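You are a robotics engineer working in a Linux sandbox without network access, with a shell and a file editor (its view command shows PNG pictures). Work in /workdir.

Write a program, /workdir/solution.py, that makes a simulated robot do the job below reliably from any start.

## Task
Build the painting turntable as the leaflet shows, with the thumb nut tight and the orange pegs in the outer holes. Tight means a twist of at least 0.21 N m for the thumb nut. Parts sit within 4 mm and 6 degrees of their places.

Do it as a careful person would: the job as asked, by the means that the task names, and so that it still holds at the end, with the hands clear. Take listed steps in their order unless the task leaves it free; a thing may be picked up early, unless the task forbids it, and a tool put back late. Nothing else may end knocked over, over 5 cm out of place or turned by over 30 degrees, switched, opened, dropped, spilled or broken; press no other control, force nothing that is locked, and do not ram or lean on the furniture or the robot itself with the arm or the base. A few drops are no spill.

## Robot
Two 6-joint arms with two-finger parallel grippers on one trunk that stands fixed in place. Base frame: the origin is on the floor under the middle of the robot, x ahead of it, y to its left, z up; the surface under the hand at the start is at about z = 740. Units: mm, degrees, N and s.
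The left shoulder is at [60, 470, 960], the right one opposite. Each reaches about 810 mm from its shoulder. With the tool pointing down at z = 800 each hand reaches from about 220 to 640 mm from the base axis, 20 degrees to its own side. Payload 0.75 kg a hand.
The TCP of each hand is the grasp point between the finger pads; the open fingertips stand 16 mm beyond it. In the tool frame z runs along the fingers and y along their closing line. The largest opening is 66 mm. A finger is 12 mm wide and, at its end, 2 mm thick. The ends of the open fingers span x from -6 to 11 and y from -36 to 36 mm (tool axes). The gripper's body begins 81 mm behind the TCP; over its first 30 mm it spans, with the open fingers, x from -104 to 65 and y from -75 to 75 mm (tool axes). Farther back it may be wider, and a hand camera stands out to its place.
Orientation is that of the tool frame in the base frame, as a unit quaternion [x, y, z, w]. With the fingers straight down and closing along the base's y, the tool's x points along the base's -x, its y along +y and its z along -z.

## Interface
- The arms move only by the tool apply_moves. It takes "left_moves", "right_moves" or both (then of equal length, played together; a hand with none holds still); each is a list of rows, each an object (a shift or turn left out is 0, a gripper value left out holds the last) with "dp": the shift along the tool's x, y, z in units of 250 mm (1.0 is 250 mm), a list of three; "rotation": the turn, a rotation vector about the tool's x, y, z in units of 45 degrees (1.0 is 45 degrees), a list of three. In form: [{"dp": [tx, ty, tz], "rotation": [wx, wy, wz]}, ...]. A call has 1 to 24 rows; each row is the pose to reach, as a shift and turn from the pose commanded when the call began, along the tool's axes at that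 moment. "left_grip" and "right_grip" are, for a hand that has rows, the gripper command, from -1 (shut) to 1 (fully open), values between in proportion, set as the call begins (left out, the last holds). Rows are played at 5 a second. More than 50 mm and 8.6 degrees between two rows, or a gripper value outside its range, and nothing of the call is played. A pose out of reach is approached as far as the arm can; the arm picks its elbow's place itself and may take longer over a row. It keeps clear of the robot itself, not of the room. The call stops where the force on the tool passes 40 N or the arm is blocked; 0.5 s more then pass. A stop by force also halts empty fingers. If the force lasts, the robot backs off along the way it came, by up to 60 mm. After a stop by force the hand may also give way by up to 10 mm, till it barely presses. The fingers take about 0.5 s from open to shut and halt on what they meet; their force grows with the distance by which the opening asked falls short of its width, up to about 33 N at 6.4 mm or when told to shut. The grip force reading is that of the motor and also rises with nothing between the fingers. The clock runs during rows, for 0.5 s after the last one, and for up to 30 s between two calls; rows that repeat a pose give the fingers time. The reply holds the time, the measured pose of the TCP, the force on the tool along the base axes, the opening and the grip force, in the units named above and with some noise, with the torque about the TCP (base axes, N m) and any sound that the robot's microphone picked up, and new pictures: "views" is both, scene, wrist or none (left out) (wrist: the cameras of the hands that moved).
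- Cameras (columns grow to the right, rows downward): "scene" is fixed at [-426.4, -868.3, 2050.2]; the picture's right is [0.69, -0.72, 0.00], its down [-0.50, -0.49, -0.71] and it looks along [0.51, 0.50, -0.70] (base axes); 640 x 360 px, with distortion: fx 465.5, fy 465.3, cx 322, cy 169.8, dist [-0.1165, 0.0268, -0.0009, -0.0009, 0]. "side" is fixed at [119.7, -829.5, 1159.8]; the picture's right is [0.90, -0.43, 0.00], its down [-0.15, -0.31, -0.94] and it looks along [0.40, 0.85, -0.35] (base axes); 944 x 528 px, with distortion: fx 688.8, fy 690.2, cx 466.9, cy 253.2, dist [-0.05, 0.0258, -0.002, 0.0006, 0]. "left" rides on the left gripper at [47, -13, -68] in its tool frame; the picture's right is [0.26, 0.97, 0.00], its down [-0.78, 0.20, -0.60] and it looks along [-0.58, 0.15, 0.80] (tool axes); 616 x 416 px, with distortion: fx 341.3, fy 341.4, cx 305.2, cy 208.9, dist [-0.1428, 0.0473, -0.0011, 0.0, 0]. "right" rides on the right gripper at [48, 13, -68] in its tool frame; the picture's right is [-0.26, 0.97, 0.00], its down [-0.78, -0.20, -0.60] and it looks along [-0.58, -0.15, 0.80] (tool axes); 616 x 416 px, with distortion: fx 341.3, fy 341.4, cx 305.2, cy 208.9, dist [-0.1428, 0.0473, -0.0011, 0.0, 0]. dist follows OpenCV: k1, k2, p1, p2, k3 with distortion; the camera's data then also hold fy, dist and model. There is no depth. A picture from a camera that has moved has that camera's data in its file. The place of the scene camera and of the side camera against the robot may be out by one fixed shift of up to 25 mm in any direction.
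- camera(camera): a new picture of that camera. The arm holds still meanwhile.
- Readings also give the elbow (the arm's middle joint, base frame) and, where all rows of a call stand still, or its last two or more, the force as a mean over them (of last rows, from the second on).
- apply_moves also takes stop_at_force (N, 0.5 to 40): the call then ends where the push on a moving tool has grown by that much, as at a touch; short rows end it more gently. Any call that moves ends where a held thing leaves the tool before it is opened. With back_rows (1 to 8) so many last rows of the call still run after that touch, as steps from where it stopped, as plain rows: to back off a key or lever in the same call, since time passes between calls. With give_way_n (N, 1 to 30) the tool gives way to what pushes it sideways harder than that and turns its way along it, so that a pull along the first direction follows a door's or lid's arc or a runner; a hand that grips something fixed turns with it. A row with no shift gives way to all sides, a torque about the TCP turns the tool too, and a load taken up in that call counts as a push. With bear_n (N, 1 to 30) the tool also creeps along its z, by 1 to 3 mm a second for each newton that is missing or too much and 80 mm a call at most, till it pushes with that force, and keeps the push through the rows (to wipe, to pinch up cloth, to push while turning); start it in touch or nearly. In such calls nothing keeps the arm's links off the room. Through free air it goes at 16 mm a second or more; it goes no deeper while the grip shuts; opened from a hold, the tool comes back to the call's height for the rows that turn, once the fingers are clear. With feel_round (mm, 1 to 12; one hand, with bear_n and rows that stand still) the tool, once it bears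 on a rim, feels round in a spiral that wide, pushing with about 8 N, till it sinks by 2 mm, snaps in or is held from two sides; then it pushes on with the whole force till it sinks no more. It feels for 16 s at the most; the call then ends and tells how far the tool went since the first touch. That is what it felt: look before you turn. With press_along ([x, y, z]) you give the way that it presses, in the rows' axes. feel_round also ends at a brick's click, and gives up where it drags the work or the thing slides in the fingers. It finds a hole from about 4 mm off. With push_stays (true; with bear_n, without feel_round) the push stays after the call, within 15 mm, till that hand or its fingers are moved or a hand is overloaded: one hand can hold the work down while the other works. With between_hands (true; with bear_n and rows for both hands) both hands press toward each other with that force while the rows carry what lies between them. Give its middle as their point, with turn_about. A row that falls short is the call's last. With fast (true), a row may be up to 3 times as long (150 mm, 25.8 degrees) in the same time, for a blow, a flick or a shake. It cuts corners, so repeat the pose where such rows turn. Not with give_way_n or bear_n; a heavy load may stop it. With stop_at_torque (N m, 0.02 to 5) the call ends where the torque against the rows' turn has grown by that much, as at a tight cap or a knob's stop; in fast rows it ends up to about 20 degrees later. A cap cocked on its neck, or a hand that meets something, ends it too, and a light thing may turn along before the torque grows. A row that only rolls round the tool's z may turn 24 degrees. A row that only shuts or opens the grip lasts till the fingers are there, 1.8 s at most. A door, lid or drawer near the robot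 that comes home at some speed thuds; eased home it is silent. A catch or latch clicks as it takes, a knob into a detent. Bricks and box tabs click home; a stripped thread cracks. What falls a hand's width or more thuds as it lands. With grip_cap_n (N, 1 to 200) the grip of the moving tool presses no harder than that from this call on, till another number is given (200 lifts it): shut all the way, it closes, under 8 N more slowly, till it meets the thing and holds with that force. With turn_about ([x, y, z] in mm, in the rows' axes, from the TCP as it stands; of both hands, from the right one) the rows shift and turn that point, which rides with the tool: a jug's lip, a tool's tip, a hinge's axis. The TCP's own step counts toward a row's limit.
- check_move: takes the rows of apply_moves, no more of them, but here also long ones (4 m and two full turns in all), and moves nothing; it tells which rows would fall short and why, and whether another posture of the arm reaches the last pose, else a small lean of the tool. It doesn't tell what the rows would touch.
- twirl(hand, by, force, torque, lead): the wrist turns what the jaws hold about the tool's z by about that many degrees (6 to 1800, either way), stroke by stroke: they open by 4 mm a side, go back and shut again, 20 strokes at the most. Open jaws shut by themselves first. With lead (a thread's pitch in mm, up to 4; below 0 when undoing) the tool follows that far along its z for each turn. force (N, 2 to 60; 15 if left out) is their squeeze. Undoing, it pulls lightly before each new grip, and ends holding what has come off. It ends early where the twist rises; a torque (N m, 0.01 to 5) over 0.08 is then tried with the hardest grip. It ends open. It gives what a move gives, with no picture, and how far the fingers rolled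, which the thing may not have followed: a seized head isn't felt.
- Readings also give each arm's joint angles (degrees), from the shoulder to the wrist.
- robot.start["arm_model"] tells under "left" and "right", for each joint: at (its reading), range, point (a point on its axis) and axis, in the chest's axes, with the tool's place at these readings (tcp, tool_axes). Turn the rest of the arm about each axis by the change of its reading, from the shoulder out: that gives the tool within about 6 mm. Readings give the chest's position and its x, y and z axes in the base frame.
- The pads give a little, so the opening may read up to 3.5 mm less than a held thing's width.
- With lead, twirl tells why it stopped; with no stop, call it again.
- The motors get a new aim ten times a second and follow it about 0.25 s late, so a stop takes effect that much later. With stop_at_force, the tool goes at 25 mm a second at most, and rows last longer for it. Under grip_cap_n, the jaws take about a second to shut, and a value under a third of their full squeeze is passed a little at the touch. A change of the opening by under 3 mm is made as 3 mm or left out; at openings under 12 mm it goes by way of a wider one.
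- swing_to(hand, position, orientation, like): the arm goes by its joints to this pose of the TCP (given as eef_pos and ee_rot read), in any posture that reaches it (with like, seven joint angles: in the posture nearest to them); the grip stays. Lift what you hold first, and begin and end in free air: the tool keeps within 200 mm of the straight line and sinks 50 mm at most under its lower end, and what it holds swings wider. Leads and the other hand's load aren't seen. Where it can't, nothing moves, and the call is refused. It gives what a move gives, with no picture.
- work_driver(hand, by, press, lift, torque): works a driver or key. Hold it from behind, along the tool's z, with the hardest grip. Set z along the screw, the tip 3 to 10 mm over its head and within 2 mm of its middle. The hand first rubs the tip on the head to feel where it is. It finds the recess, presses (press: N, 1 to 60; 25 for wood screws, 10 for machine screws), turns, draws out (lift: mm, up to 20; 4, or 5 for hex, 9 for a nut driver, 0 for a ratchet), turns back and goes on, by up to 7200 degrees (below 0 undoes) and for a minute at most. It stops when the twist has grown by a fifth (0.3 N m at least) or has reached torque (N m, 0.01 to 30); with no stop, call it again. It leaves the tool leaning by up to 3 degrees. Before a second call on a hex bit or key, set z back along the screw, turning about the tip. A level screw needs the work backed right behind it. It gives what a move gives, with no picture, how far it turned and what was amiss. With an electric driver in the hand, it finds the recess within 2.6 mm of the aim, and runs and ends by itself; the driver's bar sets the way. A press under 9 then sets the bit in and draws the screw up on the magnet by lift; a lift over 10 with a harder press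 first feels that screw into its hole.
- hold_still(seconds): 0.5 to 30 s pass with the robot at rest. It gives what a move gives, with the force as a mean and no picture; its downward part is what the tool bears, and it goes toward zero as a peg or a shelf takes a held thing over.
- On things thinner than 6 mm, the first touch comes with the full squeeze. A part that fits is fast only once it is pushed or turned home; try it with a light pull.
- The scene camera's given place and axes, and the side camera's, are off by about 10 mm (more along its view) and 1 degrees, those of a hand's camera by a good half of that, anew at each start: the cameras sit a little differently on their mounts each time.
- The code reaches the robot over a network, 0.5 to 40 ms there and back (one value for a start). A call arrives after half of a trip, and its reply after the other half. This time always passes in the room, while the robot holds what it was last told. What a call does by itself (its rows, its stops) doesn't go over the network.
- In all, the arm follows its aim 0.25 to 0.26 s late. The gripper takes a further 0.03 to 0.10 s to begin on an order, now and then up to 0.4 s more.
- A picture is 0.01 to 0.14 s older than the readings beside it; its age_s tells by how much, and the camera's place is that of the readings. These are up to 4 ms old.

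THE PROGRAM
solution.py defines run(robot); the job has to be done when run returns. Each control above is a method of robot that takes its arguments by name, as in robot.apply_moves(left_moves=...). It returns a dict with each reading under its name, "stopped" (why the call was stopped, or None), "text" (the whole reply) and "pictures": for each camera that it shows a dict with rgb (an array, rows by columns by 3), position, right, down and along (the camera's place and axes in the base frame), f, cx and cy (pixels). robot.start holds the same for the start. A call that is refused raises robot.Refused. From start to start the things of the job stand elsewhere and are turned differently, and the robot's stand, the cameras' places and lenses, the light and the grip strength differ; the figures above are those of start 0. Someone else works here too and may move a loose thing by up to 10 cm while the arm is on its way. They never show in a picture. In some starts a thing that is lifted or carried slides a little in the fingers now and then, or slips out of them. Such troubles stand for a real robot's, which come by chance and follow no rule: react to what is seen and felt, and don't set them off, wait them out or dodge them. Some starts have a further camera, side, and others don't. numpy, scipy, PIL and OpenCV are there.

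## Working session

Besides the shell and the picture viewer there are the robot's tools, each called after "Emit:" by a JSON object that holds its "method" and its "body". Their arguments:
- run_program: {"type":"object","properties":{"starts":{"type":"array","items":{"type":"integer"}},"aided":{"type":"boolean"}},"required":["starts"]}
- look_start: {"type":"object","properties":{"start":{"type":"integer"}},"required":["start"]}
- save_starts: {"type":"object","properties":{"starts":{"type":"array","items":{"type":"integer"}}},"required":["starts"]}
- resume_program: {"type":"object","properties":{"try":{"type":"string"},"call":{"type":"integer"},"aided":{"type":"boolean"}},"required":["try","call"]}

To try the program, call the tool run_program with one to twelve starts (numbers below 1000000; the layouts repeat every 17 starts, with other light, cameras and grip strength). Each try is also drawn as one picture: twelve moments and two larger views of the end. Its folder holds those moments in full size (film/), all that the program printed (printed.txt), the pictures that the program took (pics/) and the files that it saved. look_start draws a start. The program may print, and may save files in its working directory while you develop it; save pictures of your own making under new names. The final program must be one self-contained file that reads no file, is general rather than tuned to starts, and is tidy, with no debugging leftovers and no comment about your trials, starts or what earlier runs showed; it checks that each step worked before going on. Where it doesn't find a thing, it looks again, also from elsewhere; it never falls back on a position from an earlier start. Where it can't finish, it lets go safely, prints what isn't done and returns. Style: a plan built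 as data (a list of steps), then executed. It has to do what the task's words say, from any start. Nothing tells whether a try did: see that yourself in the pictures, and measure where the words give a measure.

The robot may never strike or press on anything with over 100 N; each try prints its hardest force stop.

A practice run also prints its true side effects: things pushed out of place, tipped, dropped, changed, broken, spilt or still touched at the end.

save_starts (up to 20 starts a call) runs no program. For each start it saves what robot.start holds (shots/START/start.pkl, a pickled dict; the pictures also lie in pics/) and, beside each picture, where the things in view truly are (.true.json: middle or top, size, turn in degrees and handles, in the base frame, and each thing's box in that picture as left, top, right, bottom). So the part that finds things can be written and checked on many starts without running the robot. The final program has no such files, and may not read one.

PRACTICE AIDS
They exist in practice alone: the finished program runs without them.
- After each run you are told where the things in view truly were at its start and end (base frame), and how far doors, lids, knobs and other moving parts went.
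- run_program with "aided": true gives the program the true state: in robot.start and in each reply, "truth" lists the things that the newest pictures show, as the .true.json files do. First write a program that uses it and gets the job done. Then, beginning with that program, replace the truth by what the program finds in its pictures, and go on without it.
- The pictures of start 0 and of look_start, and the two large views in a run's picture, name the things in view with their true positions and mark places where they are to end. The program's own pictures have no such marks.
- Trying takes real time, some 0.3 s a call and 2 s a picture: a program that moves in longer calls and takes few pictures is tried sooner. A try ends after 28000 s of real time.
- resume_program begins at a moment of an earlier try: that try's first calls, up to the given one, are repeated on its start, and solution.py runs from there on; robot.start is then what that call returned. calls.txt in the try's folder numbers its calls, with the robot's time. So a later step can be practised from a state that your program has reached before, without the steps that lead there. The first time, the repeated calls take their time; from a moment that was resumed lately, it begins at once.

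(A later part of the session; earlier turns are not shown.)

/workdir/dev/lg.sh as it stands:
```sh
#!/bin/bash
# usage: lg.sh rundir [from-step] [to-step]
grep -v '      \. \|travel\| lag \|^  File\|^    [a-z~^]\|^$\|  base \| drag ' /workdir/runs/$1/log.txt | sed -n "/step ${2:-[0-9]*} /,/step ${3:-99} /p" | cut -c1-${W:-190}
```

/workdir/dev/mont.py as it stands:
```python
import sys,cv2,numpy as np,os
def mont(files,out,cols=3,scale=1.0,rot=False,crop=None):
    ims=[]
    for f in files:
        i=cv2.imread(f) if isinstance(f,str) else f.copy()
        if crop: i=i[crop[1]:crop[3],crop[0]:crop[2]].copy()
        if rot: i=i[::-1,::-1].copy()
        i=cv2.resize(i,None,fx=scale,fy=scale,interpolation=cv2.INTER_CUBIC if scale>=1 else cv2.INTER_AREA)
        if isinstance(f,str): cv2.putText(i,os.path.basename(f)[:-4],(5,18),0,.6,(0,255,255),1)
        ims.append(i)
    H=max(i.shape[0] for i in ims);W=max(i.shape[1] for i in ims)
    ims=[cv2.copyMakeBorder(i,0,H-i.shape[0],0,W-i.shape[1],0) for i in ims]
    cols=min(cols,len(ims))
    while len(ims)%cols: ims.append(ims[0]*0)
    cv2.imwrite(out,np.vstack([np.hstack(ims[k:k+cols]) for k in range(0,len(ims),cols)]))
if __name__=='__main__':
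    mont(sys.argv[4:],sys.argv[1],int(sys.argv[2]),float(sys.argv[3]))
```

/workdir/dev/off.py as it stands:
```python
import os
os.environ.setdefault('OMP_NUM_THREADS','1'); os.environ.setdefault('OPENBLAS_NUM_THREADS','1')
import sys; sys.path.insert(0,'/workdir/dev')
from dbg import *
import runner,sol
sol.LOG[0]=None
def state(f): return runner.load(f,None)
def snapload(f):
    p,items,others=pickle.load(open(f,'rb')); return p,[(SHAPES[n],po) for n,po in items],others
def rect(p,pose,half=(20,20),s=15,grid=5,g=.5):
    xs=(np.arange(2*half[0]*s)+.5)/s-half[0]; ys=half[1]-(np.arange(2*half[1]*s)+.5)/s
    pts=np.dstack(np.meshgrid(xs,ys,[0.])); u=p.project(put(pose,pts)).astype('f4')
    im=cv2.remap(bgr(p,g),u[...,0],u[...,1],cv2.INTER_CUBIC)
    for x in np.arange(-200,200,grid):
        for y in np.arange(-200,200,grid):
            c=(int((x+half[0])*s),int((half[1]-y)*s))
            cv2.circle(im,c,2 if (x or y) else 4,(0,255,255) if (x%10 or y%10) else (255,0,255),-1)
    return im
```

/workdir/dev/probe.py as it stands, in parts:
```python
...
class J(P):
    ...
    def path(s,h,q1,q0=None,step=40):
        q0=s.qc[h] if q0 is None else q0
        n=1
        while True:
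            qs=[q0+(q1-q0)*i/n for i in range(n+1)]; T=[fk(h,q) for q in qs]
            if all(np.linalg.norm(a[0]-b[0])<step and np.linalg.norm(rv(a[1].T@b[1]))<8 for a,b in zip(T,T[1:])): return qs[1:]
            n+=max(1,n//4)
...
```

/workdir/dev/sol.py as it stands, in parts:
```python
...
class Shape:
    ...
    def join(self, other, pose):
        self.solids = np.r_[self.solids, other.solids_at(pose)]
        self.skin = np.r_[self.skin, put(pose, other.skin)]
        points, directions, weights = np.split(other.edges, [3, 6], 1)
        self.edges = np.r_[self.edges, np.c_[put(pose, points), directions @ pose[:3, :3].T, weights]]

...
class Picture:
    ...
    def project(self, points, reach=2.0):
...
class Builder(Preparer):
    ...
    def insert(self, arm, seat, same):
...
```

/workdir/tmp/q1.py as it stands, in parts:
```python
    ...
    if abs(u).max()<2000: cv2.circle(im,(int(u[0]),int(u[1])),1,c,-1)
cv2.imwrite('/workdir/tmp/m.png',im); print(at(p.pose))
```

Emit:
{"method": "resume_program", "body": {"try": "056_start42", "call": 91}}

```text
start 42: the program ran to its end; ended at 241 s after 26 calls; force stops 0; side effects: none; picture: runs/057_start42/film.png
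truly, at the start (base frame, mm): 
truly, at the end (base frame, mm): 
24. -72.] wrist [161.   5. 964.] q [ 78.  42.  85. -39.  45.  87.]
y35 z768 tilt-44 yaw50 x 260 the arm would meet the robot's body tcp [256.  30. 790.] gap -13 [ 65.  24. -95.] wrist [166. -76. 934.] q [  75.   35.  106. -100.   17.  119.]
y35 z768 tilt-55 yaw17 x 276 the arm would meet the robot's body tcp [268.  32. 789.] gap -28 [ 65.  24. -95.] wrist [111. -15. 903.] q [ 84.  46.  92. -79.  50. 127.]
y35 z790 tilt-44 yaw17 x 268 the arm would meet the robot's body tcp [262.  33. 812.] gap -17 [ 65.  24. -76.] wrist [129.  -8. 956.] q [ 82.  40.  90. -61.  46. 107.]
y35 z790 tilt-30 yaw17 x 204 the arm would meet the robot's body tcp [200.  34. 813.] gap -11 [ 17.  25. -25.] wrist [105.   5. 986.] q [ 85.  38.  87. -38.  49.  92.]
y35 z790 tilt-44 yaw50 x 252 the arm would meet the robot's body tcp [248.  30. 812.] gap -13 [ 65.  24. -76.] wrist [158. -76. 956.] q [ 76.  32. 107. -91.  18. 110.]
y35 z790 tilt-55 yaw17 x 276 the arm would meet the robot's body tcp [268.  32. 811.] gap -26 [ 65.  24. -95.] wrist [111. -15. 925.] q [ 84.  43.  93. -77.  50. 124.]
y35 z820 tilt-44 yaw17 free every row is in reach
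y35 z820 tilt-30 yaw17 free every row is in reach
y35 z820 tilt-44 yaw50 free every row is in reach
y35 z820 tilt-55 yaw17 x 252 the arm would meet the robot's body tcp [244.  32. 841.] gap -9 [ 65. -24. -72.] wrist [ 87. -15. 955.] q [ 87.  39.  94. -73.  53. 120.]
y35 z860 tilt-44 yaw17 free every row is in reach
y35 z860 tilt-30 yaw17 free every row is in reach
y35 z860 tilt-44 yaw50 free every row is in reach
y35 z860 tilt-55 yaw17 free every row is in reach
y-60 z768 tilt-44 yaw17 x 268 the arm would meet the robot's body tcp [262. -62. 790.] gap -28 [ 65.  24. -91.] wrist [ 129. -103.  934.] q [ 79.  32. 115. -78.  39. 129.]
y-60 z790 tilt-44 yaw17 x 268 the arm would meet the robot's body tcp [262. -62. 812.] gap -17 [ 65.  24. -76.] wrist [ 129. -103.  956.] q [ 79.  28. 115. -74.  40. 124.]
y-60 z820 tilt-44 yaw17 free every row is in reach
y-60 z860 tilt-44 yaw17 free every row is in reach
y-150 z768 tilt-44 yaw17 x 268 the arm would meet the robot's body tcp [ 262. -152.  790.] gap -28 [ 65.  24. -91.] wrist [ 129. -193.  934.] q [ 76.  23. 135. -96.  37. 148.]
y-150 z790 tilt-44 yaw17 x 268 the arm would meet the robot's body tcp [ 262. -152.  812.] gap -17 [ 65.  24. -76.] wrist [ 129. -193.  956.] q [ 76.  19. 135. -90.  37. 141.]
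y-150 z820 tilt-44 yaw17 free every row is in reach
y-150 z860 tilt-44 yaw17 free every row is in reach
```

```bash
cd /workdir && grep -v ' lag \|travel' runs/056_start46/log.txt | sed -n '/step 24 /,/step 25 /p' | grep -v "grasp\|  see \|shut" | sed -n '12,75p' | cut -c1-200
```

```text
1069       . l z843.7 e [-1.9  0.9 -6.3] r [0.1 0.4 0. ] dq [ 0.02  0.4   0.47 -0.04 -0.42 -0.01] tr [-0.2 -1.2 -1.   1.2  0.2 -0.4] F [ 1.  0. -4.]  
1070       . l z859.7 e [-1.7  1.  -4.7] r [0.2 0.5 0.1] dq [ 0.02  0.35  0.23  0.01 -0.01 -0.05] tr [-0.2 -1.2 -0.9  1.1 -0.1 -0.4] F [ 1.  0. -3.]  
1071   load panel [(577.6 266.6 781.7 y164.7 l0.6) m1.00 s0.13 t0.80] change [-0.33  0.3  -0.65  0.13  0.16  0.1 ] or 1.00 [ 0.1  0.1 -1.8 -0.   0.7  0. ] width 2.00
1075   watch (316.0 -28.9 933.3 y-128.8 l132.8) 8.70 13
1077   host right base [(323.2 45.2 767.5 y-7.3 l0.1) m0.95 s0.33 t1.00] change [ 0.43  0.61 -0.24 -0.01  0.1   0.21]
1077   host left base [(322.7 44.0 767.5 y-7.4 l0.0) m0.98 s0.07 t1.00] change [-0.11 -0.83 -0.06  0.   -0.04  0.11]
1077   load panel [(422.9 33.9 869.0 y82.9 l0.6) m0.91 s0.75 t0.86] change [ 0.6  -0.15 -1.7  -0.15 -0.17 -0.45] or 0.93 [ 1.1 -0.2 -1.8 -0.2 -0.2 -0.3] width 2.00
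1078       . l z926.0 e [2.1 1.  5.4] r [ 0.3 -1.2  0.1] dq [-0.18 -0.51 -0.17  1.11  0.08 -0.36] tr [-0.   0.9 -0.1 -0.1 -0.4 -0. ] F [ 1. -1.  2.]  
1079       . l z926.0 e [0.4 0.7 0.1] r [-0.3  0.1  0.2] dq [ 0.19 -0.24  0.46 -0.33 -0.35  0.1 ] tr [-0.2  1.1 -0.6  0.4 -0.  -0.2] F [ 0. -1.  2.]  
1080       . l z926.0 e [-0.1 -0.   0.3] r [0.1 0.2 0.2] dq [ 0.01  0.14 -0.33 -0.05  0.34 -0.25] tr [-0.2  0.9 -0.   0.3 -0.5  0.1] F [ 0. -1.  2.]  
1081       . l z926.0 e [-0.1  0.2 -1.8] r [ 0.2 -0.1 -0.3] dq [-0.05  0.06  0.22  0.14 -0.2   0.27] tr [-0.1  0.9 -0.4  0.1 -0.1 -0.3] F [-1.  3. -0.]  
1082       . l z926.0 e [-0.3  0.5 -2. ] r [0.2 0.3 0. ] dq [ 0.04  0.18  0.04 -0.07  0.09  0.02] tr [-0.2  0.7 -0.3  0.3 -0.4 -0.1] F [ 2. -2.  1.]  
1083       . l z926.0 e [ 0.3 -0.2  1.3] r [-0.  -0.2  0.1] dq [-0.05 -0.12 -0.03  0.17 -0.04 -0.12] tr [-0.1  1.  -0.3  0.1 -0.3  0. ] F [ 2. -1.  2.]  
1083   above [[0.6, -0.2, 87.3], [0.4, -0.2, 87.3]]
1084       . l z912.0 e [ 0.5 -0.2  0.8] r [-0.  -0.2 -0.1] dq [-0.03 -0.06 -0.05  0.14 -0.05  0.05] tr [-0.1  0.9 -0.   0.1 -0.5 -0.1] F [ 1. -2.  2.] hold 
1086   load panel [(422.1 30.7 840.2 y82.6 l0.4) m0.98 s0.76 t0.82] change [-0.18 -0.02 -0.07 -0.03  0.29 -0.07] or 0.98 [-0.2 -0.  -0.1 -0.   0.3 -0.1] width 2.00
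1086   entered to 73.08 of 80.00 (0.0 -0.7 72.6 y-0.0 l0.4) [ 0.3  -0.82  1.47]
1087       . l z910.0 e [-0.1  0.   0.6] r [ 0.2 -0.  -0. ] dq [-0.06  0.1  -0.32  0.18  0.35 -0.1 ] tr [-0.1 -0.6  0.   0.  -0.6  0. ] F [ 6. -6. -1.] hold 
1088       . l z892.0 e [ 0.4 -0.8  8.2] r [-0.3 -0.4  0. ] dq [-0.07 -0.65 -0.37  0.16  0.45 -0.2 ] tr [-0.1  0.1  0.1  0.  -0.7  0.1] F [ 3. -4.  0.] hold 
1089       . l z874.0 e [ 1.3 -2.2 15.1] r [-0.9 -0.8  0. ] dq [-0.03 -1.25 -0.52 -0.    0.54 -0.15] tr [-0.1  0.7  0.2  0.2 -0.8  0.1] F [ 1. -1.  1.] hold 
1091   load panel [(423.6 27.9 816.6 y82.6 l1.2) m0.90 s0.75 t0.92] change [ 0.16 -0.03 -0.07  0.06  0.06  0.  ] or 0.90 [ 0.2 -0.  -0.1  0.1  0.1 -0. ] width 2.00
1091   lowered to 50.25 aim 34.08 (-2.6 -2.4 49.0 y-0.0 l1.1) [ 0.6  -0.39  2.17]
1092       . l z889.2 e [-0.4 -0.1  3.4] r [-0.3 -0.1  0.1] dq [ 0.01 -0.48  0.26 -0.12 -0.07 -0.05] tr [-0.2 -0.  -0.5  0.3 -0.2 -0. ] F [-3.  3. -2.] hold 
1093       . l z900.6 e [ 0.3  0.5 -1.8] r [0.4 0.3 0.3] dq [ 0.04  0.44 -0.49  0.07  0.48 -0.36] tr [-0.2 -0.9 -0.3  0.2 -0.6  0.1] F [ 3. -3. -2.] hold 
1094       . l z914.2 e [ 0.1  1.3 -5.1] r [0.4 0.4 0.3] dq [ 0.08  0.44  0.13  0.05 -0.03 -0.23] tr [-0.2 -0.9 -0.9  0.2 -0.1 -0. ] F [ 1. -0. -4.]  
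1095       . l z927.9 e [ 0.   0.7 -3.5] r [0.1 0.2 0.2] dq [ 0.08  0.13  0.42 -0.09 -0.35 -0.07] tr [-0.2 -0.8 -1.2  0.4  0.3 -0.1] F [ 1. -1. -4.]  
1096       . l z941.6 e [-0.2  0.3 -2.5] r [0.  0.3 0.4] dq [ 0.07  0.11  0.27 -0.17 -0.22 -0.25] tr [-0.3 -0.8 -1.2  0.5  0.2  0.1] F [ 1. -1. -3.]  
1098   host right base [(323.4 46.2 767.7 y-7.3 l0.1) m0.96 s0.32 t1.00] change [ 0.62  1.54  0.07 -0.04  0.05  0.21]
1098   host left base [(322.7 44.6 767.7 y-7.4 l0.0) m0.94 s0.07 t1.00] change [-0.1  -0.29  0.11 -0.04  0.02  0.08]
1098   load panel [(421.0 30.0 867.8 y83.1 l0.5) m0.91 s0.73 t0.86] change [-0.8  -0.04 -0.35 -0.08 -0.26 -0.05] or 0.91 [-0.8 -0.  -0.4 -0.1 -0.3 -0.1] width 2.00
1099       . l z925.6 e [-0.  -1.   4.7] r [-0.3 -0.1 -0.3] dq [-0.   -0.12 -0.63 -0.15  0.55  0.27] tr [-0.2  0.8  0.1  0.4 -0.7 -0.2] F [ 0. -1.  2.]  
1100       . l z925.6 e [ 0.1 -0.2 -0.3] r [-0.  -0.2  0. ] dq [-0.05 -0.07  0.18  0.09 -0.25 -0.03] tr [-0.2  0.9 -0.1  0.3 -0.4 -0.1] F [-0.  0.  2.]  
1100   above [[0.2, -0.3, 85.7], [0.2, -0.3, 85.7]]
1101       . l z911.6 e [0.1 0.2 0.4] r [-0.  -0.1 -0.1] dq [-0.01 -0.14  0.18  0.06 -0.14  0.13] tr [-0.2  0.9 -0.2  0.3 -0.4 -0.3] F [ 1. -1.  2.] hold 
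1103   load panel [(421.2 32.3 839.3 y82.6 l0.2) m0.94 s0.77 t0.80] change [ 0.27  0.14  0.46  0.03  0.21 -0.18] or 0.93 [ 0.6  0.1  0.4  0.   0.1 -0. ] width 2.00
1103   entered to 71.93 of 80.00 (0.5 -0.1 71.6 y0.0 l0.2) [ 0.89 -0.74  1.78]
1104       . l z909.0 e [0.1 0.2 1.2] r [ 0.  -0.1  0. ] dq [-0.01 -0.11 -0.02  0.09  0.08 -0.06] tr [-0.2 -0.4 -0.   0.2 -0.5 -0.1] F [ 4. -6. -0.] hold 
1105       . l z891.0 e [ 0.7 -0.3  8.4] r [-0.4 -0.6 -0.1] dq [-0.02 -0.87  0.01  0.17  0.13 -0.01] tr [-0.2  0.3 -0.1  0.2 -0.6 -0.1] F [ 2. -2.  0.] hold 
1106       . l z873.0 e [ 0.6 -1.6 13.8] r [-1.1 -0.8  0.2] dq [-0.02 -1.59  0.39 -0.13 -0.22 -0.17] tr [-0.2  1.  -0.5  0.5 -0.2  0. ] F [ 1. -1.  2.] hold 
1108   load panel [(422.3 28.7 814.2 y82.5 l1.6) m0.90 s0.74 t0.90] change [-0.33 -0.16 -0.14 -0.06 -0.2   0.31] or 0.92 [-0.3 -0.2 -0.1 -0.1 -0.2  0.3] width 2.00
1108   lowered to 48.42 aim 32.93 (-2.9 -1.7 46.5 y-0.1 l1.6) [ 0.83 -0.56  2.02]
1109       . l z887.5 e [-0.6  0.8  2.2] r [-0.5 -0.2  0. ] dq [ 0.1  -0.77  1.06 -0.27 -0.73  0.24] tr [-0.3  0.2 -1.1  0.6  0.3 -0.4] F [-3.  2. -3.] hold 
1110       . l z897.7 e [-0.2  1.1 -3.8] r [0.4 0.3 0.1] dq [ 0.05  0.34  0.07  0.04  0.04 -0.08] tr [-0.2 -0.9 -0.6  0.4 -0.3 -0.2] F [ 0.  0. -4.] hold 
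1111       . l z912.0 e [ 0.3  0.9 -6. ] r [0.6 0.6 0.2] dq [ 0.09  0.83 -0.42 -0.03  0.38 -0.19] tr [-0.3 -1.4 -0.1  0.5 -0.6 -0.1] F [ 1. -2. -4.]  
1112       . l z926.4 e [-0.4  1.2 -3.8] r [0.2 0.3 0.1] dq [ 0.07  0.1   0.53 -0.07 -0.3  -0.  ] tr [-0.3 -0.9 -1.   0.5 -0.1 -0.3] F [ 0. -2. -4.]  
1113       . l z940.8 e [ 1.   0.8 -2.7] r [0.2 0.1 0.2] dq [ 0.11  0.26  0.02  0.06 -0.09 -0.04] tr [-0.3 -1.1 -0.6  0.4 -0.2 -0.2] F [ 1. -1. -3.]  
1115   host right base [(323.8 46.2 767.5 y-7.4 l0.0) m0.95 s0.32 t1.00] change [ 1.02  1.49 -0.06 -0.01 -0.01  0.15]
1115   host left base [(322.5 44.2 767.4 y-7.4 l0.1) m0.92 s0.07 t1.00] change [-0.35 -0.58 -0.06 -0.   -0.05  0.12]
1115   load panel [(421.7 32.5 866.7 y82.6 l0.6) m0.92 s0.74 t0.79] change [-0.26 -0.   -0.16  0.02  0.09 -0.11] or 0.92 [-0.3 -0.  -0.2  0.   0.1 -0.1] width 2.00
1116       . l z925.5 e [-0.3 -0.2  4.3] r [-0.2 -0.3 -0.1] dq [-0.07 -0.39 -0.1   0.09  0.2   0.04] tr [-0.2  0.9 -0.   0.3 -0.6 -0.1] F [ 1. -1.  1.]  
1117       . l z925.5 e [-0.6 -0.4 -0.1] r [ 0.  -0.1 -0. ] dq [-0.11 -0.08  0.16  0.09 -0.16 -0.06] tr [-0.1  0.9 -0.2  0.2 -0.5 -0. ] F [ 1. -1.  1.]  
1118       . l z925.5 e [-0.3  0.2 -1.6] r [ 0.  -0.1 -0.1] dq [-0.04 -0.11  0.5   0.07 -0.45  0.08] tr [-0.1  1.  -0.6  0.1 -0.1 -0.1] F [ 1. -2.  2.]  
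1119       . l z925.5 e [ 0.7 -0.5  0.8] r [-0.1 -0.1 -0. ] dq [ 0.03  0.05 -0.22 -0.03  0.01  0.05] tr [-0.1  0.9 -0.1  0.2 -0.3 -0.2] F [ 2. -1.  2.]  
1120       . l z925.5 e [ 0.2  0.2 -1.8] r [0.  0.1 0.1] dq [ 0.03  0.09  0.19 -0.03 -0.22 -0.03] tr [-0.2  0.8 -0.5  0.2 -0.1 -0.1] F [-3.  3. -0.]  
1120   above [[0.3, 0.2, 84.1], [-0.1, 0.2, 84.2]]
1121       . l z911.5 e [ 0.9 -0.3  2.8] r [0.  0.1 0. ] dq [ 0.06  0.21 -0.92 -0.01  0.78 -0.1 ] tr [-0.2  0.7  0.4  0.2 -0.8 -0.1] F [-0.  0.  2.] hold 
1123   load panel [(422.2 30.0 841.3 y82.7 l0.3) m0.97 s0.76 t0.86] change [ 0.39  0.2   0.81  0.24 -0.02 -0.18] or 0.96 [ 0.7  0.2  0.8  0.2 -0.1 -0.1] width 2.00
1123   entered to 73.98 of 80.00 (0.3 -0.8 73.7 y0.2 l0.4) [ 0.72 -0.62  1.91]
1124       . l z911.3 e [-0.2  0.8 -3.6] r [ 0.1  0.2 -0.1] dq [ 0.09  0.18  0.35 -0.14 -0.25  0.24] tr [-0.5 -0.7 -0.7  0.4  0.  -0.3] F [ 8. -9.  0.] hold 
1125       . l z893.3 e [ 0.7 -0.3  4.5] r [-0.4 -0.4  0. ] dq [ 0.01 -0.53  0.14  0.07 -0.16  0.02] tr [-0.4  0.  -0.5  0.2 -0.1 -0.1] F [ 5. -4.  0.] hold 
1126       . l z875.3 e [ 1.5 -2.  14.6] r [-1.1 -1.  -0.1] dq [-0.02 -1.43 -0.07  0.03  0.05  0.09] tr [-0.4  0.9 -0.3  0.3 -0.3 -0.2] F [-1.  1.  0.] hold 
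1128   load panel [(423.8 27.3 816.8 y82.4 l1.3) m0.89 s0.78 t0.83] change [ 0.08 -0.01 -0.17  0.    0.17 -0.01] or 0.89 [ 0.1  0.  -0.2  0.   0.2 -0.1] width 2.00
1128   lowered to 50.30 aim 34.98 (-2.3 -2.7 49.2 y-0.2 l1.3) [-1.96  1.85  0.65]
1129       . l z889.6 e [-1.3  0.3  3.1] r [-0.2 -0.   0.1] dq [-0.02 -0.61  0.56 -0.16 -0.14 -0.05] tr [-0.4  0.1 -0.9  0.5 -0.1 -0.1] F [-2.  4. -3.] hold 
```

```bash
cd /workdir && W=200 dev/lg.sh 056_start57 10 11 | grep -v "^sol\|~~\|  find" ; grep "thing thumb" runs/056_start57/log.txt; W=200 dev/lg.sh 056_start57 16 17 | grep -v "^sol\|~~" | head -12
```

```text
 315 === step 10 start the thumb nut wall 920 cpu 145
 315   grasp thumb nut (683.0 -241.4 740.0 y-8.7 l0.0) tool (677.8 -243.5 761.8 y-158.7 l156.0) cost 7.64 opening 53
 318   see thumb nut [(684.5 -240.2 739.7 y-10.7 l0.0) m0.53 s1.00 t0.88] moved [ 1.6  1.3 -0.3]
 322   see thumb nut [(684.3 -240.4 740.2 y-11.4 l0.0) m0.43 s1.00 t0.87] moved [-0.3 -0.2  0.5]
 322 TROUBLE start the thumb nut the thumb nut was not where it had been Traceback (most recent call last):
 340   grasp thumb nut (683.4 -241.3 740.0 y-4.0 l0.0) tool (678.4 -243.7 761.8 y-154.0 l156.0) cost 7.81 opening 53
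 343   see thumb nut [(684.5 -239.8 739.4 y-10.5 l0.0) m0.49 s1.00 t0.95] moved [ 1.1  1.5 -0.6]
 347   see thumb nut [(684.0 -240.0 740.5 y-11.1 l0.0) m0.40 s1.00 t0.92] moved [-0.5 -0.3  1.1]
 347 TROUBLE start the thumb nut the thumb nut was not where it had been Traceback (most recent call last):
 365   grasp thumb nut (683.5 -240.9 740.0 y-3.3 l0.0) tool (678.5 -243.4 761.8 y-153.3 l156.0) cost 7.86 opening 53
 368   see thumb nut [(684.7 -239.5 739.7 y-10.8 l0.0) m0.49 s1.00 t0.91] moved [ 1.2  1.4 -0.3]
 373   see thumb nut [(684.8 -239.7 739.6 y-11.5 l0.0) m0.44 s1.00 t0.88] moved [ 0.1 -0.1 -0. ]
 373 TROUBLE start the thumb nut the thumb nut was not where it had been Traceback (most recent call last):
 391   grasp thumb nut (683.2 -241.1 740.0 y15.6 l0.0) tool (677.8 -242.6 761.8 y-164.4 l156.0) cost 7.74 opening 53
 394   see thumb nut [(684.9 -240.1 739.7 y18.1 l0.0) m0.60 s1.00 t0.77] moved [ 1.7  1.  -0.3]
 398   see thumb nut [(684.9 -240.0 739.6 y18.1 l0.0) m0.49 s1.00 t0.81] moved [-0.   0.1 -0.1]
 401   shut 30.00 32.50 error [ 1.51 -0.68 -0.49 -0.05  0.36 -0.02]
 405   load thumb nut [(684.1 -239.5 774.3 y17.9 l0.5) m0.51 s0.68 t0.84] change [-0.45  0.07 -0.68  0.08  0.21 -0.08] or 0.55 [-0.2  0.1 -1.2  0.   1.2 -0. ] width 30.00
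 414   see thumb nut [(371.3 -223.7 740.0 y120.1 l0.0) m0.72 s1.00 t0.71] moved [1.3 1.3 0. ]
 414   grasp thumb nut (371.3 -223.7 740.0 y120.1 l0.0) tool (371.3 -223.7 759.8 y-149.9 l180.0) cost 9.58 opening 53
 417   see thumb nut [(372.9 -224.3 739.7 y119.2 l0.0) m0.89 s1.00 t0.74] moved [ 1.6 -0.6 -0.3]
 420   see thumb nut [(373.0 -224.2 739.3 y119.5 l0.0) m0.72 s1.00 t0.76] moved [ 0.1  0.1 -0.4]
 423   shut 29.80 32.90 error [-0.04  0.12  0.26 -0.01 -0.26 -0.07]
 427   load thumb nut [(372.5 -224.1 778.4 y119.4 l0.2) m0.56 s0.68 t0.81] change [-0.12  0.11 -0.04  0.1  -0.12 -0.05] or 0.56 [-0.3  0.1  0.3  0.  -1.2 -0.1] width 29.80
 430   host right base [(328.4 45.1 767.3 y-3.6 l0.0) m0.93 s0.16 t1.00] change [-0.17 -0.03 -0.13 -0.01  0.02  0.05]
 430   cross [(329.7 44.3 776.5 y100.4 l0.8) m0.72 s0.61 t1.00] spin -0.60
 430   host right hub [(329.7 44.4 776.5 y100.3 l0.5) m0.70 s0.61 t1.00] change [ 1.08 -0.4   0.02 -0.49 -0.03 -0.05]
 430   load thumb nut [(330.8 43.3 835.9 y-78.8 l1.3) m0.22 s0.69 t0.89] change [ 1.35  0.18  0.43 -0.03  0.78 -0.01] or 0.51 [-0.2  0.   4.9  0.   1.7 -0. ] width 29.80
 438   nut rests [0.3  0.57 9.34]
 440   nut pulled 4.20 [ -5.3 -11.   -8.5]
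 444 === step 11 tighten the thumb nut wall 1491 cpu 239
  67 thing thumb nut (683.0 -241.4 740.0 y-8.7 l0.0)
 778 === step 16 fit peg 3 wall 2187 cpu 281
 782   work [(328.8 44.5 767.6 y-3.6 l0.0) m0.85 s0.76 t1.00] was (328.8 44.5 767.5 y-3.6 l0.0)
 782   cross [(329.1 44.2 775.1 y101.1 l0.3) m0.74 s0.95 t1.00] spin -0.15
 782   grasp peg (649.0 -341.4 740.0 y0.0 l0.0) tool (649.4 -341.3 777.7 y-165.0 l168.0) cost 5.28 opening 35
 785   see peg [(662.0 -347.4 740.0 y0.0 l0.0) m0.00 s1.00 t0.00] moved [13. -6.  0.]
 785 TROUBLE fit peg 3 the peg was not where it had been Traceback (most recent call last):
 803   find peg [(745.8 -393.2 751.3 y-29.4 l98.5) m0.81 s1.00 t0.70]
 806   work [(329.0 44.3 767.3 y-3.6 l0.0) m0.85 s0.73 t1.00] was (328.8 44.5 767.5 y-3.6 l0.0)
 806   cross [(329.2 44.1 775.1 y101.2 l0.3) m0.76 s0.96 t1.00] spin 0.01
 806   grasp peg (701.8 -302.9 740.0 y0.0 l0.0) tool (693.6 -302.9 775.7 y0.0 l156.0) cost 8.64 opening 35
 810   see peg [(702.5 -303.1 740.4 y0.0 l0.0) m0.74 s1.00 t0.93] moved [ 0.6 -0.3  0.4]
 813   see peg [(702.7 -303.1 740.4 y-0.1 l0.0) m0.79 s1.00 t0.90] moved [0.3 0.1 0.1]
```

```bash
cd /workdir/runs/056_start57/snaps && python3 - <<'E'
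import sys; sys.path.insert(0,'/workdir/dev')
from off import *
from mont import mont
ims=[]
for f in ('0318_see_thumb_nut','0322_see_thumb_nut','0417_see_thumb_nut','0405_load_thumb_nut','0427_load_thumb_nut','0430_load_thumb_nut'):
    p,items,o=snapload(f+'.pkl'); u=(p.project(put(items[0][1],[[0,0,8]]))[0]*2).astype(int)
    im=cv2.imread(f+'.jpg'); im=cv2.copyMakeBorder(im,200,200,200,200,0); ims.append(im[u[1]+20:u[1]+380,u[0]+10:u[0]+390])
mont(ims,'/workdir/tmp/m.png',3,1.15)
E
```

```text
(no output)
```

View /workdir/tmp/m.png

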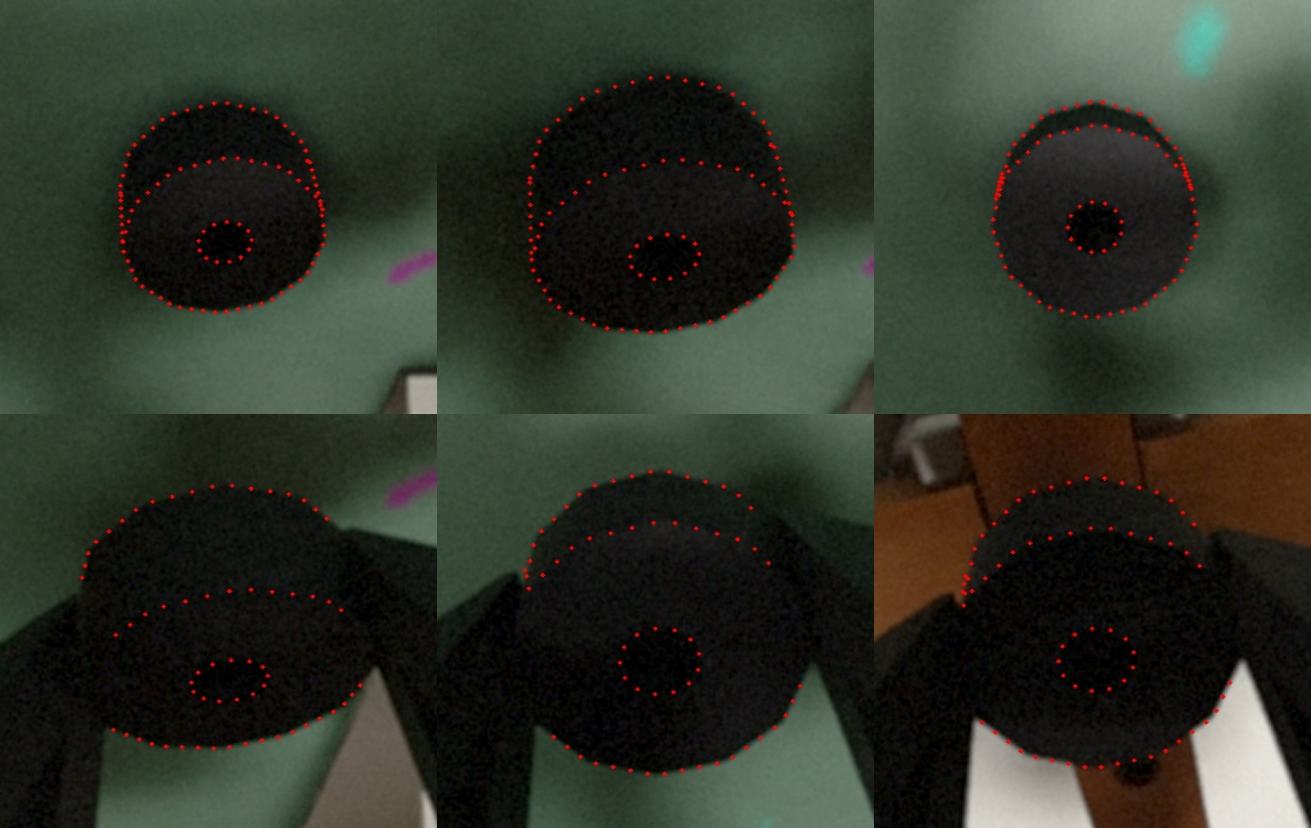

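```bash
cd /workdir && python3 - <<'E'
import re,glob,collections
import numpy as np
for what in ('find','see','load','fitted'):
  D=collections.defaultdict(list)
  for f in glob.glob('runs/05[36]_*/log.txt')+glob.glob('runs/04[5-9]_*/log.txt')*(what=='find')+glob.glob('runs/05[0-2]_*/log.txt')*(what=='find'):
    for l in open(f):
        m=re.match(r'\s*\d+\s+'+what+r' ([a-z ]+) \[\((.*?)\) m(\S+) s(\S+) t(\S+?)\]',l)
        if m: D[m[1]].append((float(m[3]),float(m[4]),float(m[5])))
  print('==',what)
  for k,v in D.items():
    v=np.array(sorted(v)); low=v[(v[:,0]<(0.66 if what=='find' else .56))&(v[:,0]>(0.35 if what=='find' else 0))&(v[:,1]>.1)]
    print(k,len(v),'median',np.median(v,0),'low:',' '.join('%.0f/%.0f'%(100*a,100*c) for a,b,c in low[::max(1,len(low)//28)]),'(%d)'%len(low))
E
```

```text
== find
panel 158 median [0.92  0.915 0.585] low: 64/88 (1)
post 158 median [0.9 1.  1. ] low: 40/83 (1)
peg strip 39 median [0.77 1.   0.97] low:  (0)
cross arm 81 median [0.88 1.   1.  ] low:  (0)
hub 41 median [0.85 1.   1.  ] low: 61/96 (1)
bearing 42 median [0.91 1.   0.98] low:  (0)
thumb nut 42 median [0.9   1.    0.745] low:  (0)
peg 202 median [0.82 1.   0.63] low: 36/8 36/8 48/14 48/14 52/1 52/1 53/69 59/60 (8)
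== see
hub 53 median [0.78 1.   0.88] low:  (0)
bearing 47 median [0.98 1.   1.  ] low: 1/0 (1)
cross arm 67 median [0.93 0.89 0.75] low:  (0)
thumb nut 80 median [0.83 1.   0.83] low: 40/92 43/87 44/88 49/81 49/91 49/95 53/88 54/87 (8)
peg 136 median [0.76 1.   0.93] low: 53/59 (1)
post 146 median [0.91 0.88 1.  ] low: 52/53 (1)
panel 131 median [0.95 0.65 0.69] low: 41/85 43/80 45/94 46/62 47/65 48/69 49/93 50/83 51/90 51/79 51/96 51/66 52/66 (13)
== load
hub 71 median [0.7  0.85 0.44] low: 35/53 36/41 51/72 53/17 53/55 54/58 55/16 (7)
bearing 69 median [0.96 0.86 0.79] low: 26/0 37/0 52/0 (3)
cross arm 142 median [0.89 0.78 0.53] low: 31/22 (1)
thumb nut 49 median [0.66 0.68 0.91] low: 22/89 51/84 (2)
peg 258 median [0.71 0.56 0.74] low: 11/70 27/56 28/74 34/68 38/68 38/35 39/76 39/64 41/69 42/86 42/45 43/69 43/83 44/72 44/75 44/76 45/70 46/86 46/73 46/69 47/75 47/65 48/64 48/73 49/74 50/74 50/80 52/83 52/69 52/67 53/69 53/73 54/70 54/80 54/55 55/86 55/66 55/65 (38)
post 272 median [0.84  0.76  0.595] low: 36/82 45/72 49/27 50/56 51/74 53/36 53/99 54/69 54/83 55/1 (10)
panel 302 median [0.9   0.7   0.815] low: 14/43 15/70 19/34 27/32 29/68 35/42 38/40 43/43 48/93 51/77 52/76 52/98 53/68 (13)
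== fitted
bearing 16 median [0.97 0.89 0.88] low:  (0)
hub 16 median [0.75  1.    0.585] low:  (0)
cross arm 32 median [0.94  0.83  0.545] low:  (0)
peg 128 median [0.76 0.79 0.89] low:  (0)
post 137 median [0.9  0.64 1.  ] low: 42/100 50/100 (2)
panel 128 median [0.98 0.5  0.84] low:  (0)
thumb nut 16 median [0.755 1.    0.06 ] low:  (0)
```

```bash
cd /workdir && grep "see panel" runs/056_*/log.txt | awk '{for(i=1;i<=NF;i++) if($i ~ /^m0\.[0-5]/) print}' | cut -c6-170; grep "load panel" runs/056_*/log.txt | awk '{for(i=1;i<=NF;i++) if($i ~ /^m0\.[0-4]/) print}' | cut -c6-230;  grep "load peg" runs/056_*/log.txt | awk '{for(i=1;i<=NF;i++) if($i ~ /^m0\.[0-3]/) print}' | cut -c6-230; grep "fitted post" runs/05[36]_*/log.txt | awk '{for(i=1;i<=NF;i++) if($i ~ /^m0\.[0-5]/) print}' | cut -c6-230
```

```text
056_start39/log.txt:1187   load panel [(424.1 26.0 840.6 y-94.6 l0.9) m0.29 s0.79 t0.68] change [-0.84 -0.22  0.48 -0.28 -0.01  0.08] or 0.93 [-0.5  0.1  0.5  0.2 -4.9  0.1] width 2.00
056_start45/log.txt: 998   load panel [(311.2 -49.2 860.1 y-6.8 l2.0) m0.27 s0.76 t0.32] change [-0.91 -0.02 -0.92  0.43  0.01  0.68] or 0.84 [-3.4 -0.3  7.7 -0.   1.2  0.5] width 1.80
056_start46/log.txt:1241   load panel [(337.5 144.6 873.4 y-7.4 l0.5) m0.43 s0.74 t0.43] change [-0.05 -0.26  0.82  0.05  1.43  0.11] or 0.86 [ 0.8 -0.1  4.4 -0.1  0.3  0.1] width 2.00
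056_start51/log.txt:1036   load panel [(319.6 -58.3 872.2 y-6.0 l0.5) m0.14 s0.70 t0.43] change [-0.82 -0.43  0.56  0.02 -1.35 -0.39] or 0.86 [-0.1 -0.2  6.3 -0.1  0.3  0.3] width 1.90
056_start51/log.txt:1090   load panel [(430.3 33.4 864.2 y-96.5 l0.7) m0.19 s0.75 t0.34] change [ 0.93 -0.2  -0.06  0.16  0.2   0.47] or 0.84 [ 1.1 -0.2  4.7  0.   0.   0.1] width 1.90
056_start52/log.txt:1215   load panel [(336.5 145.6 839.5 y172.9 l0.4) m0.38 s0.80 t0.40] change [-0.74 -0.63  0.26 -0.31  0.47  0.2 ] or 0.88 [-0.5  0.1  5.7  0.1 -0.5  0. ] width 1.90
056_start57/log.txt:1127   load panel [(324.4 -56.6 765.9 y176.6 l0.2) m0.48 s0.44 t0.93] change [-0.14 -0.08  0.2  -0.25  0.53 -0.44] or 0.69 [-0.2 -0.1 -1.1 -0.4 -0.1 -0.5] width 1.90
056_start57/log.txt:1213   load panel [(229.7 52.5 869.1 y86.7 l0.6) m0.35 s0.74 t0.42] change [ 0.15 -0.09  0.02  0.18  0.02 -0.05] or 0.88 [ 0.6 -0.3  2.5 -0.2  0.1 -0. ] width 1.90
056_start45/log.txt: 715   load peg [(256.0 28.3 837.9 y59.2 l1.4) m0.28 s0.72 t0.74] change [ 0.24 -0.02 -0.09  0.03  0.    0.  ] or 0.74 [ 1.5  0.1 -4.1 -0.   1.   0. ] width 11.50
056_start46/log.txt: 747   load peg [(251.6 23.7 828.5 y58.5 l1.1) m0.38 s0.73 t0.68] change [-0.26 -0.05  0.35 -0.04  0.31  0.01] or 0.81 [ 2.   0.4 -4.8 -0.1 -0.1 -0. ] width 11.70
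056_start52/log.txt: 716   load peg [(253.8 30.8 836.6 y42.2 l2.6) m0.39 s0.75 t0.76] change [ 0.13  0.18  0.12 -0.17 -2.14  0.01] or 0.81 [ 0.9  0.4 -3.6 -0.2  0.9  0. ] width 11.60
053_start38/log.txt:1193 fitted post [(219.8 -78.3 751.1 y-2.0 l0.3) m0.50 s0.14 t1.00] off [-1.4 -0.6 -0.  -0.2 -0.1  0.4]
053_start44/log.txt:1181 fitted post [(211.3 -42.7 751.7 y-8.1 l1.0) m0.50 s0.03 t1.00] off [ 0.  -3.7 -0.   0.5  0.6 -0.8]
053_start47/log.txt:1268 fitted post [(448.6 128.8 751.5 y-9.3 l0.4) m0.20 s0.02 t1.00] off [ 0.6  1.4 -0.  -0.1 -0.1 -0.2]
056_start39/log.txt:1330 fitted post [(215.4 -56.9 752.1 y-4.7 l0.2) m0.00 s0.00 t0.00] off [-2.7 -3.2 -0.   0.  -0.   0. ]
056_start45/log.txt:1193 fitted post [(212.7 -45.3 751.7 y-5.8 l0.1) m0.00 s0.00 t0.00] off [-2.7 -3.3 -0.  -0.  -0.  -0. ]
056_start57/log.txt:1295 fitted post [(226.3 -52.1 751.3 y-4.8 l1.1) m0.42 s0.16 t1.00] off [ 3.5 -3.   0.   0.6  0.7 -1. ]
```

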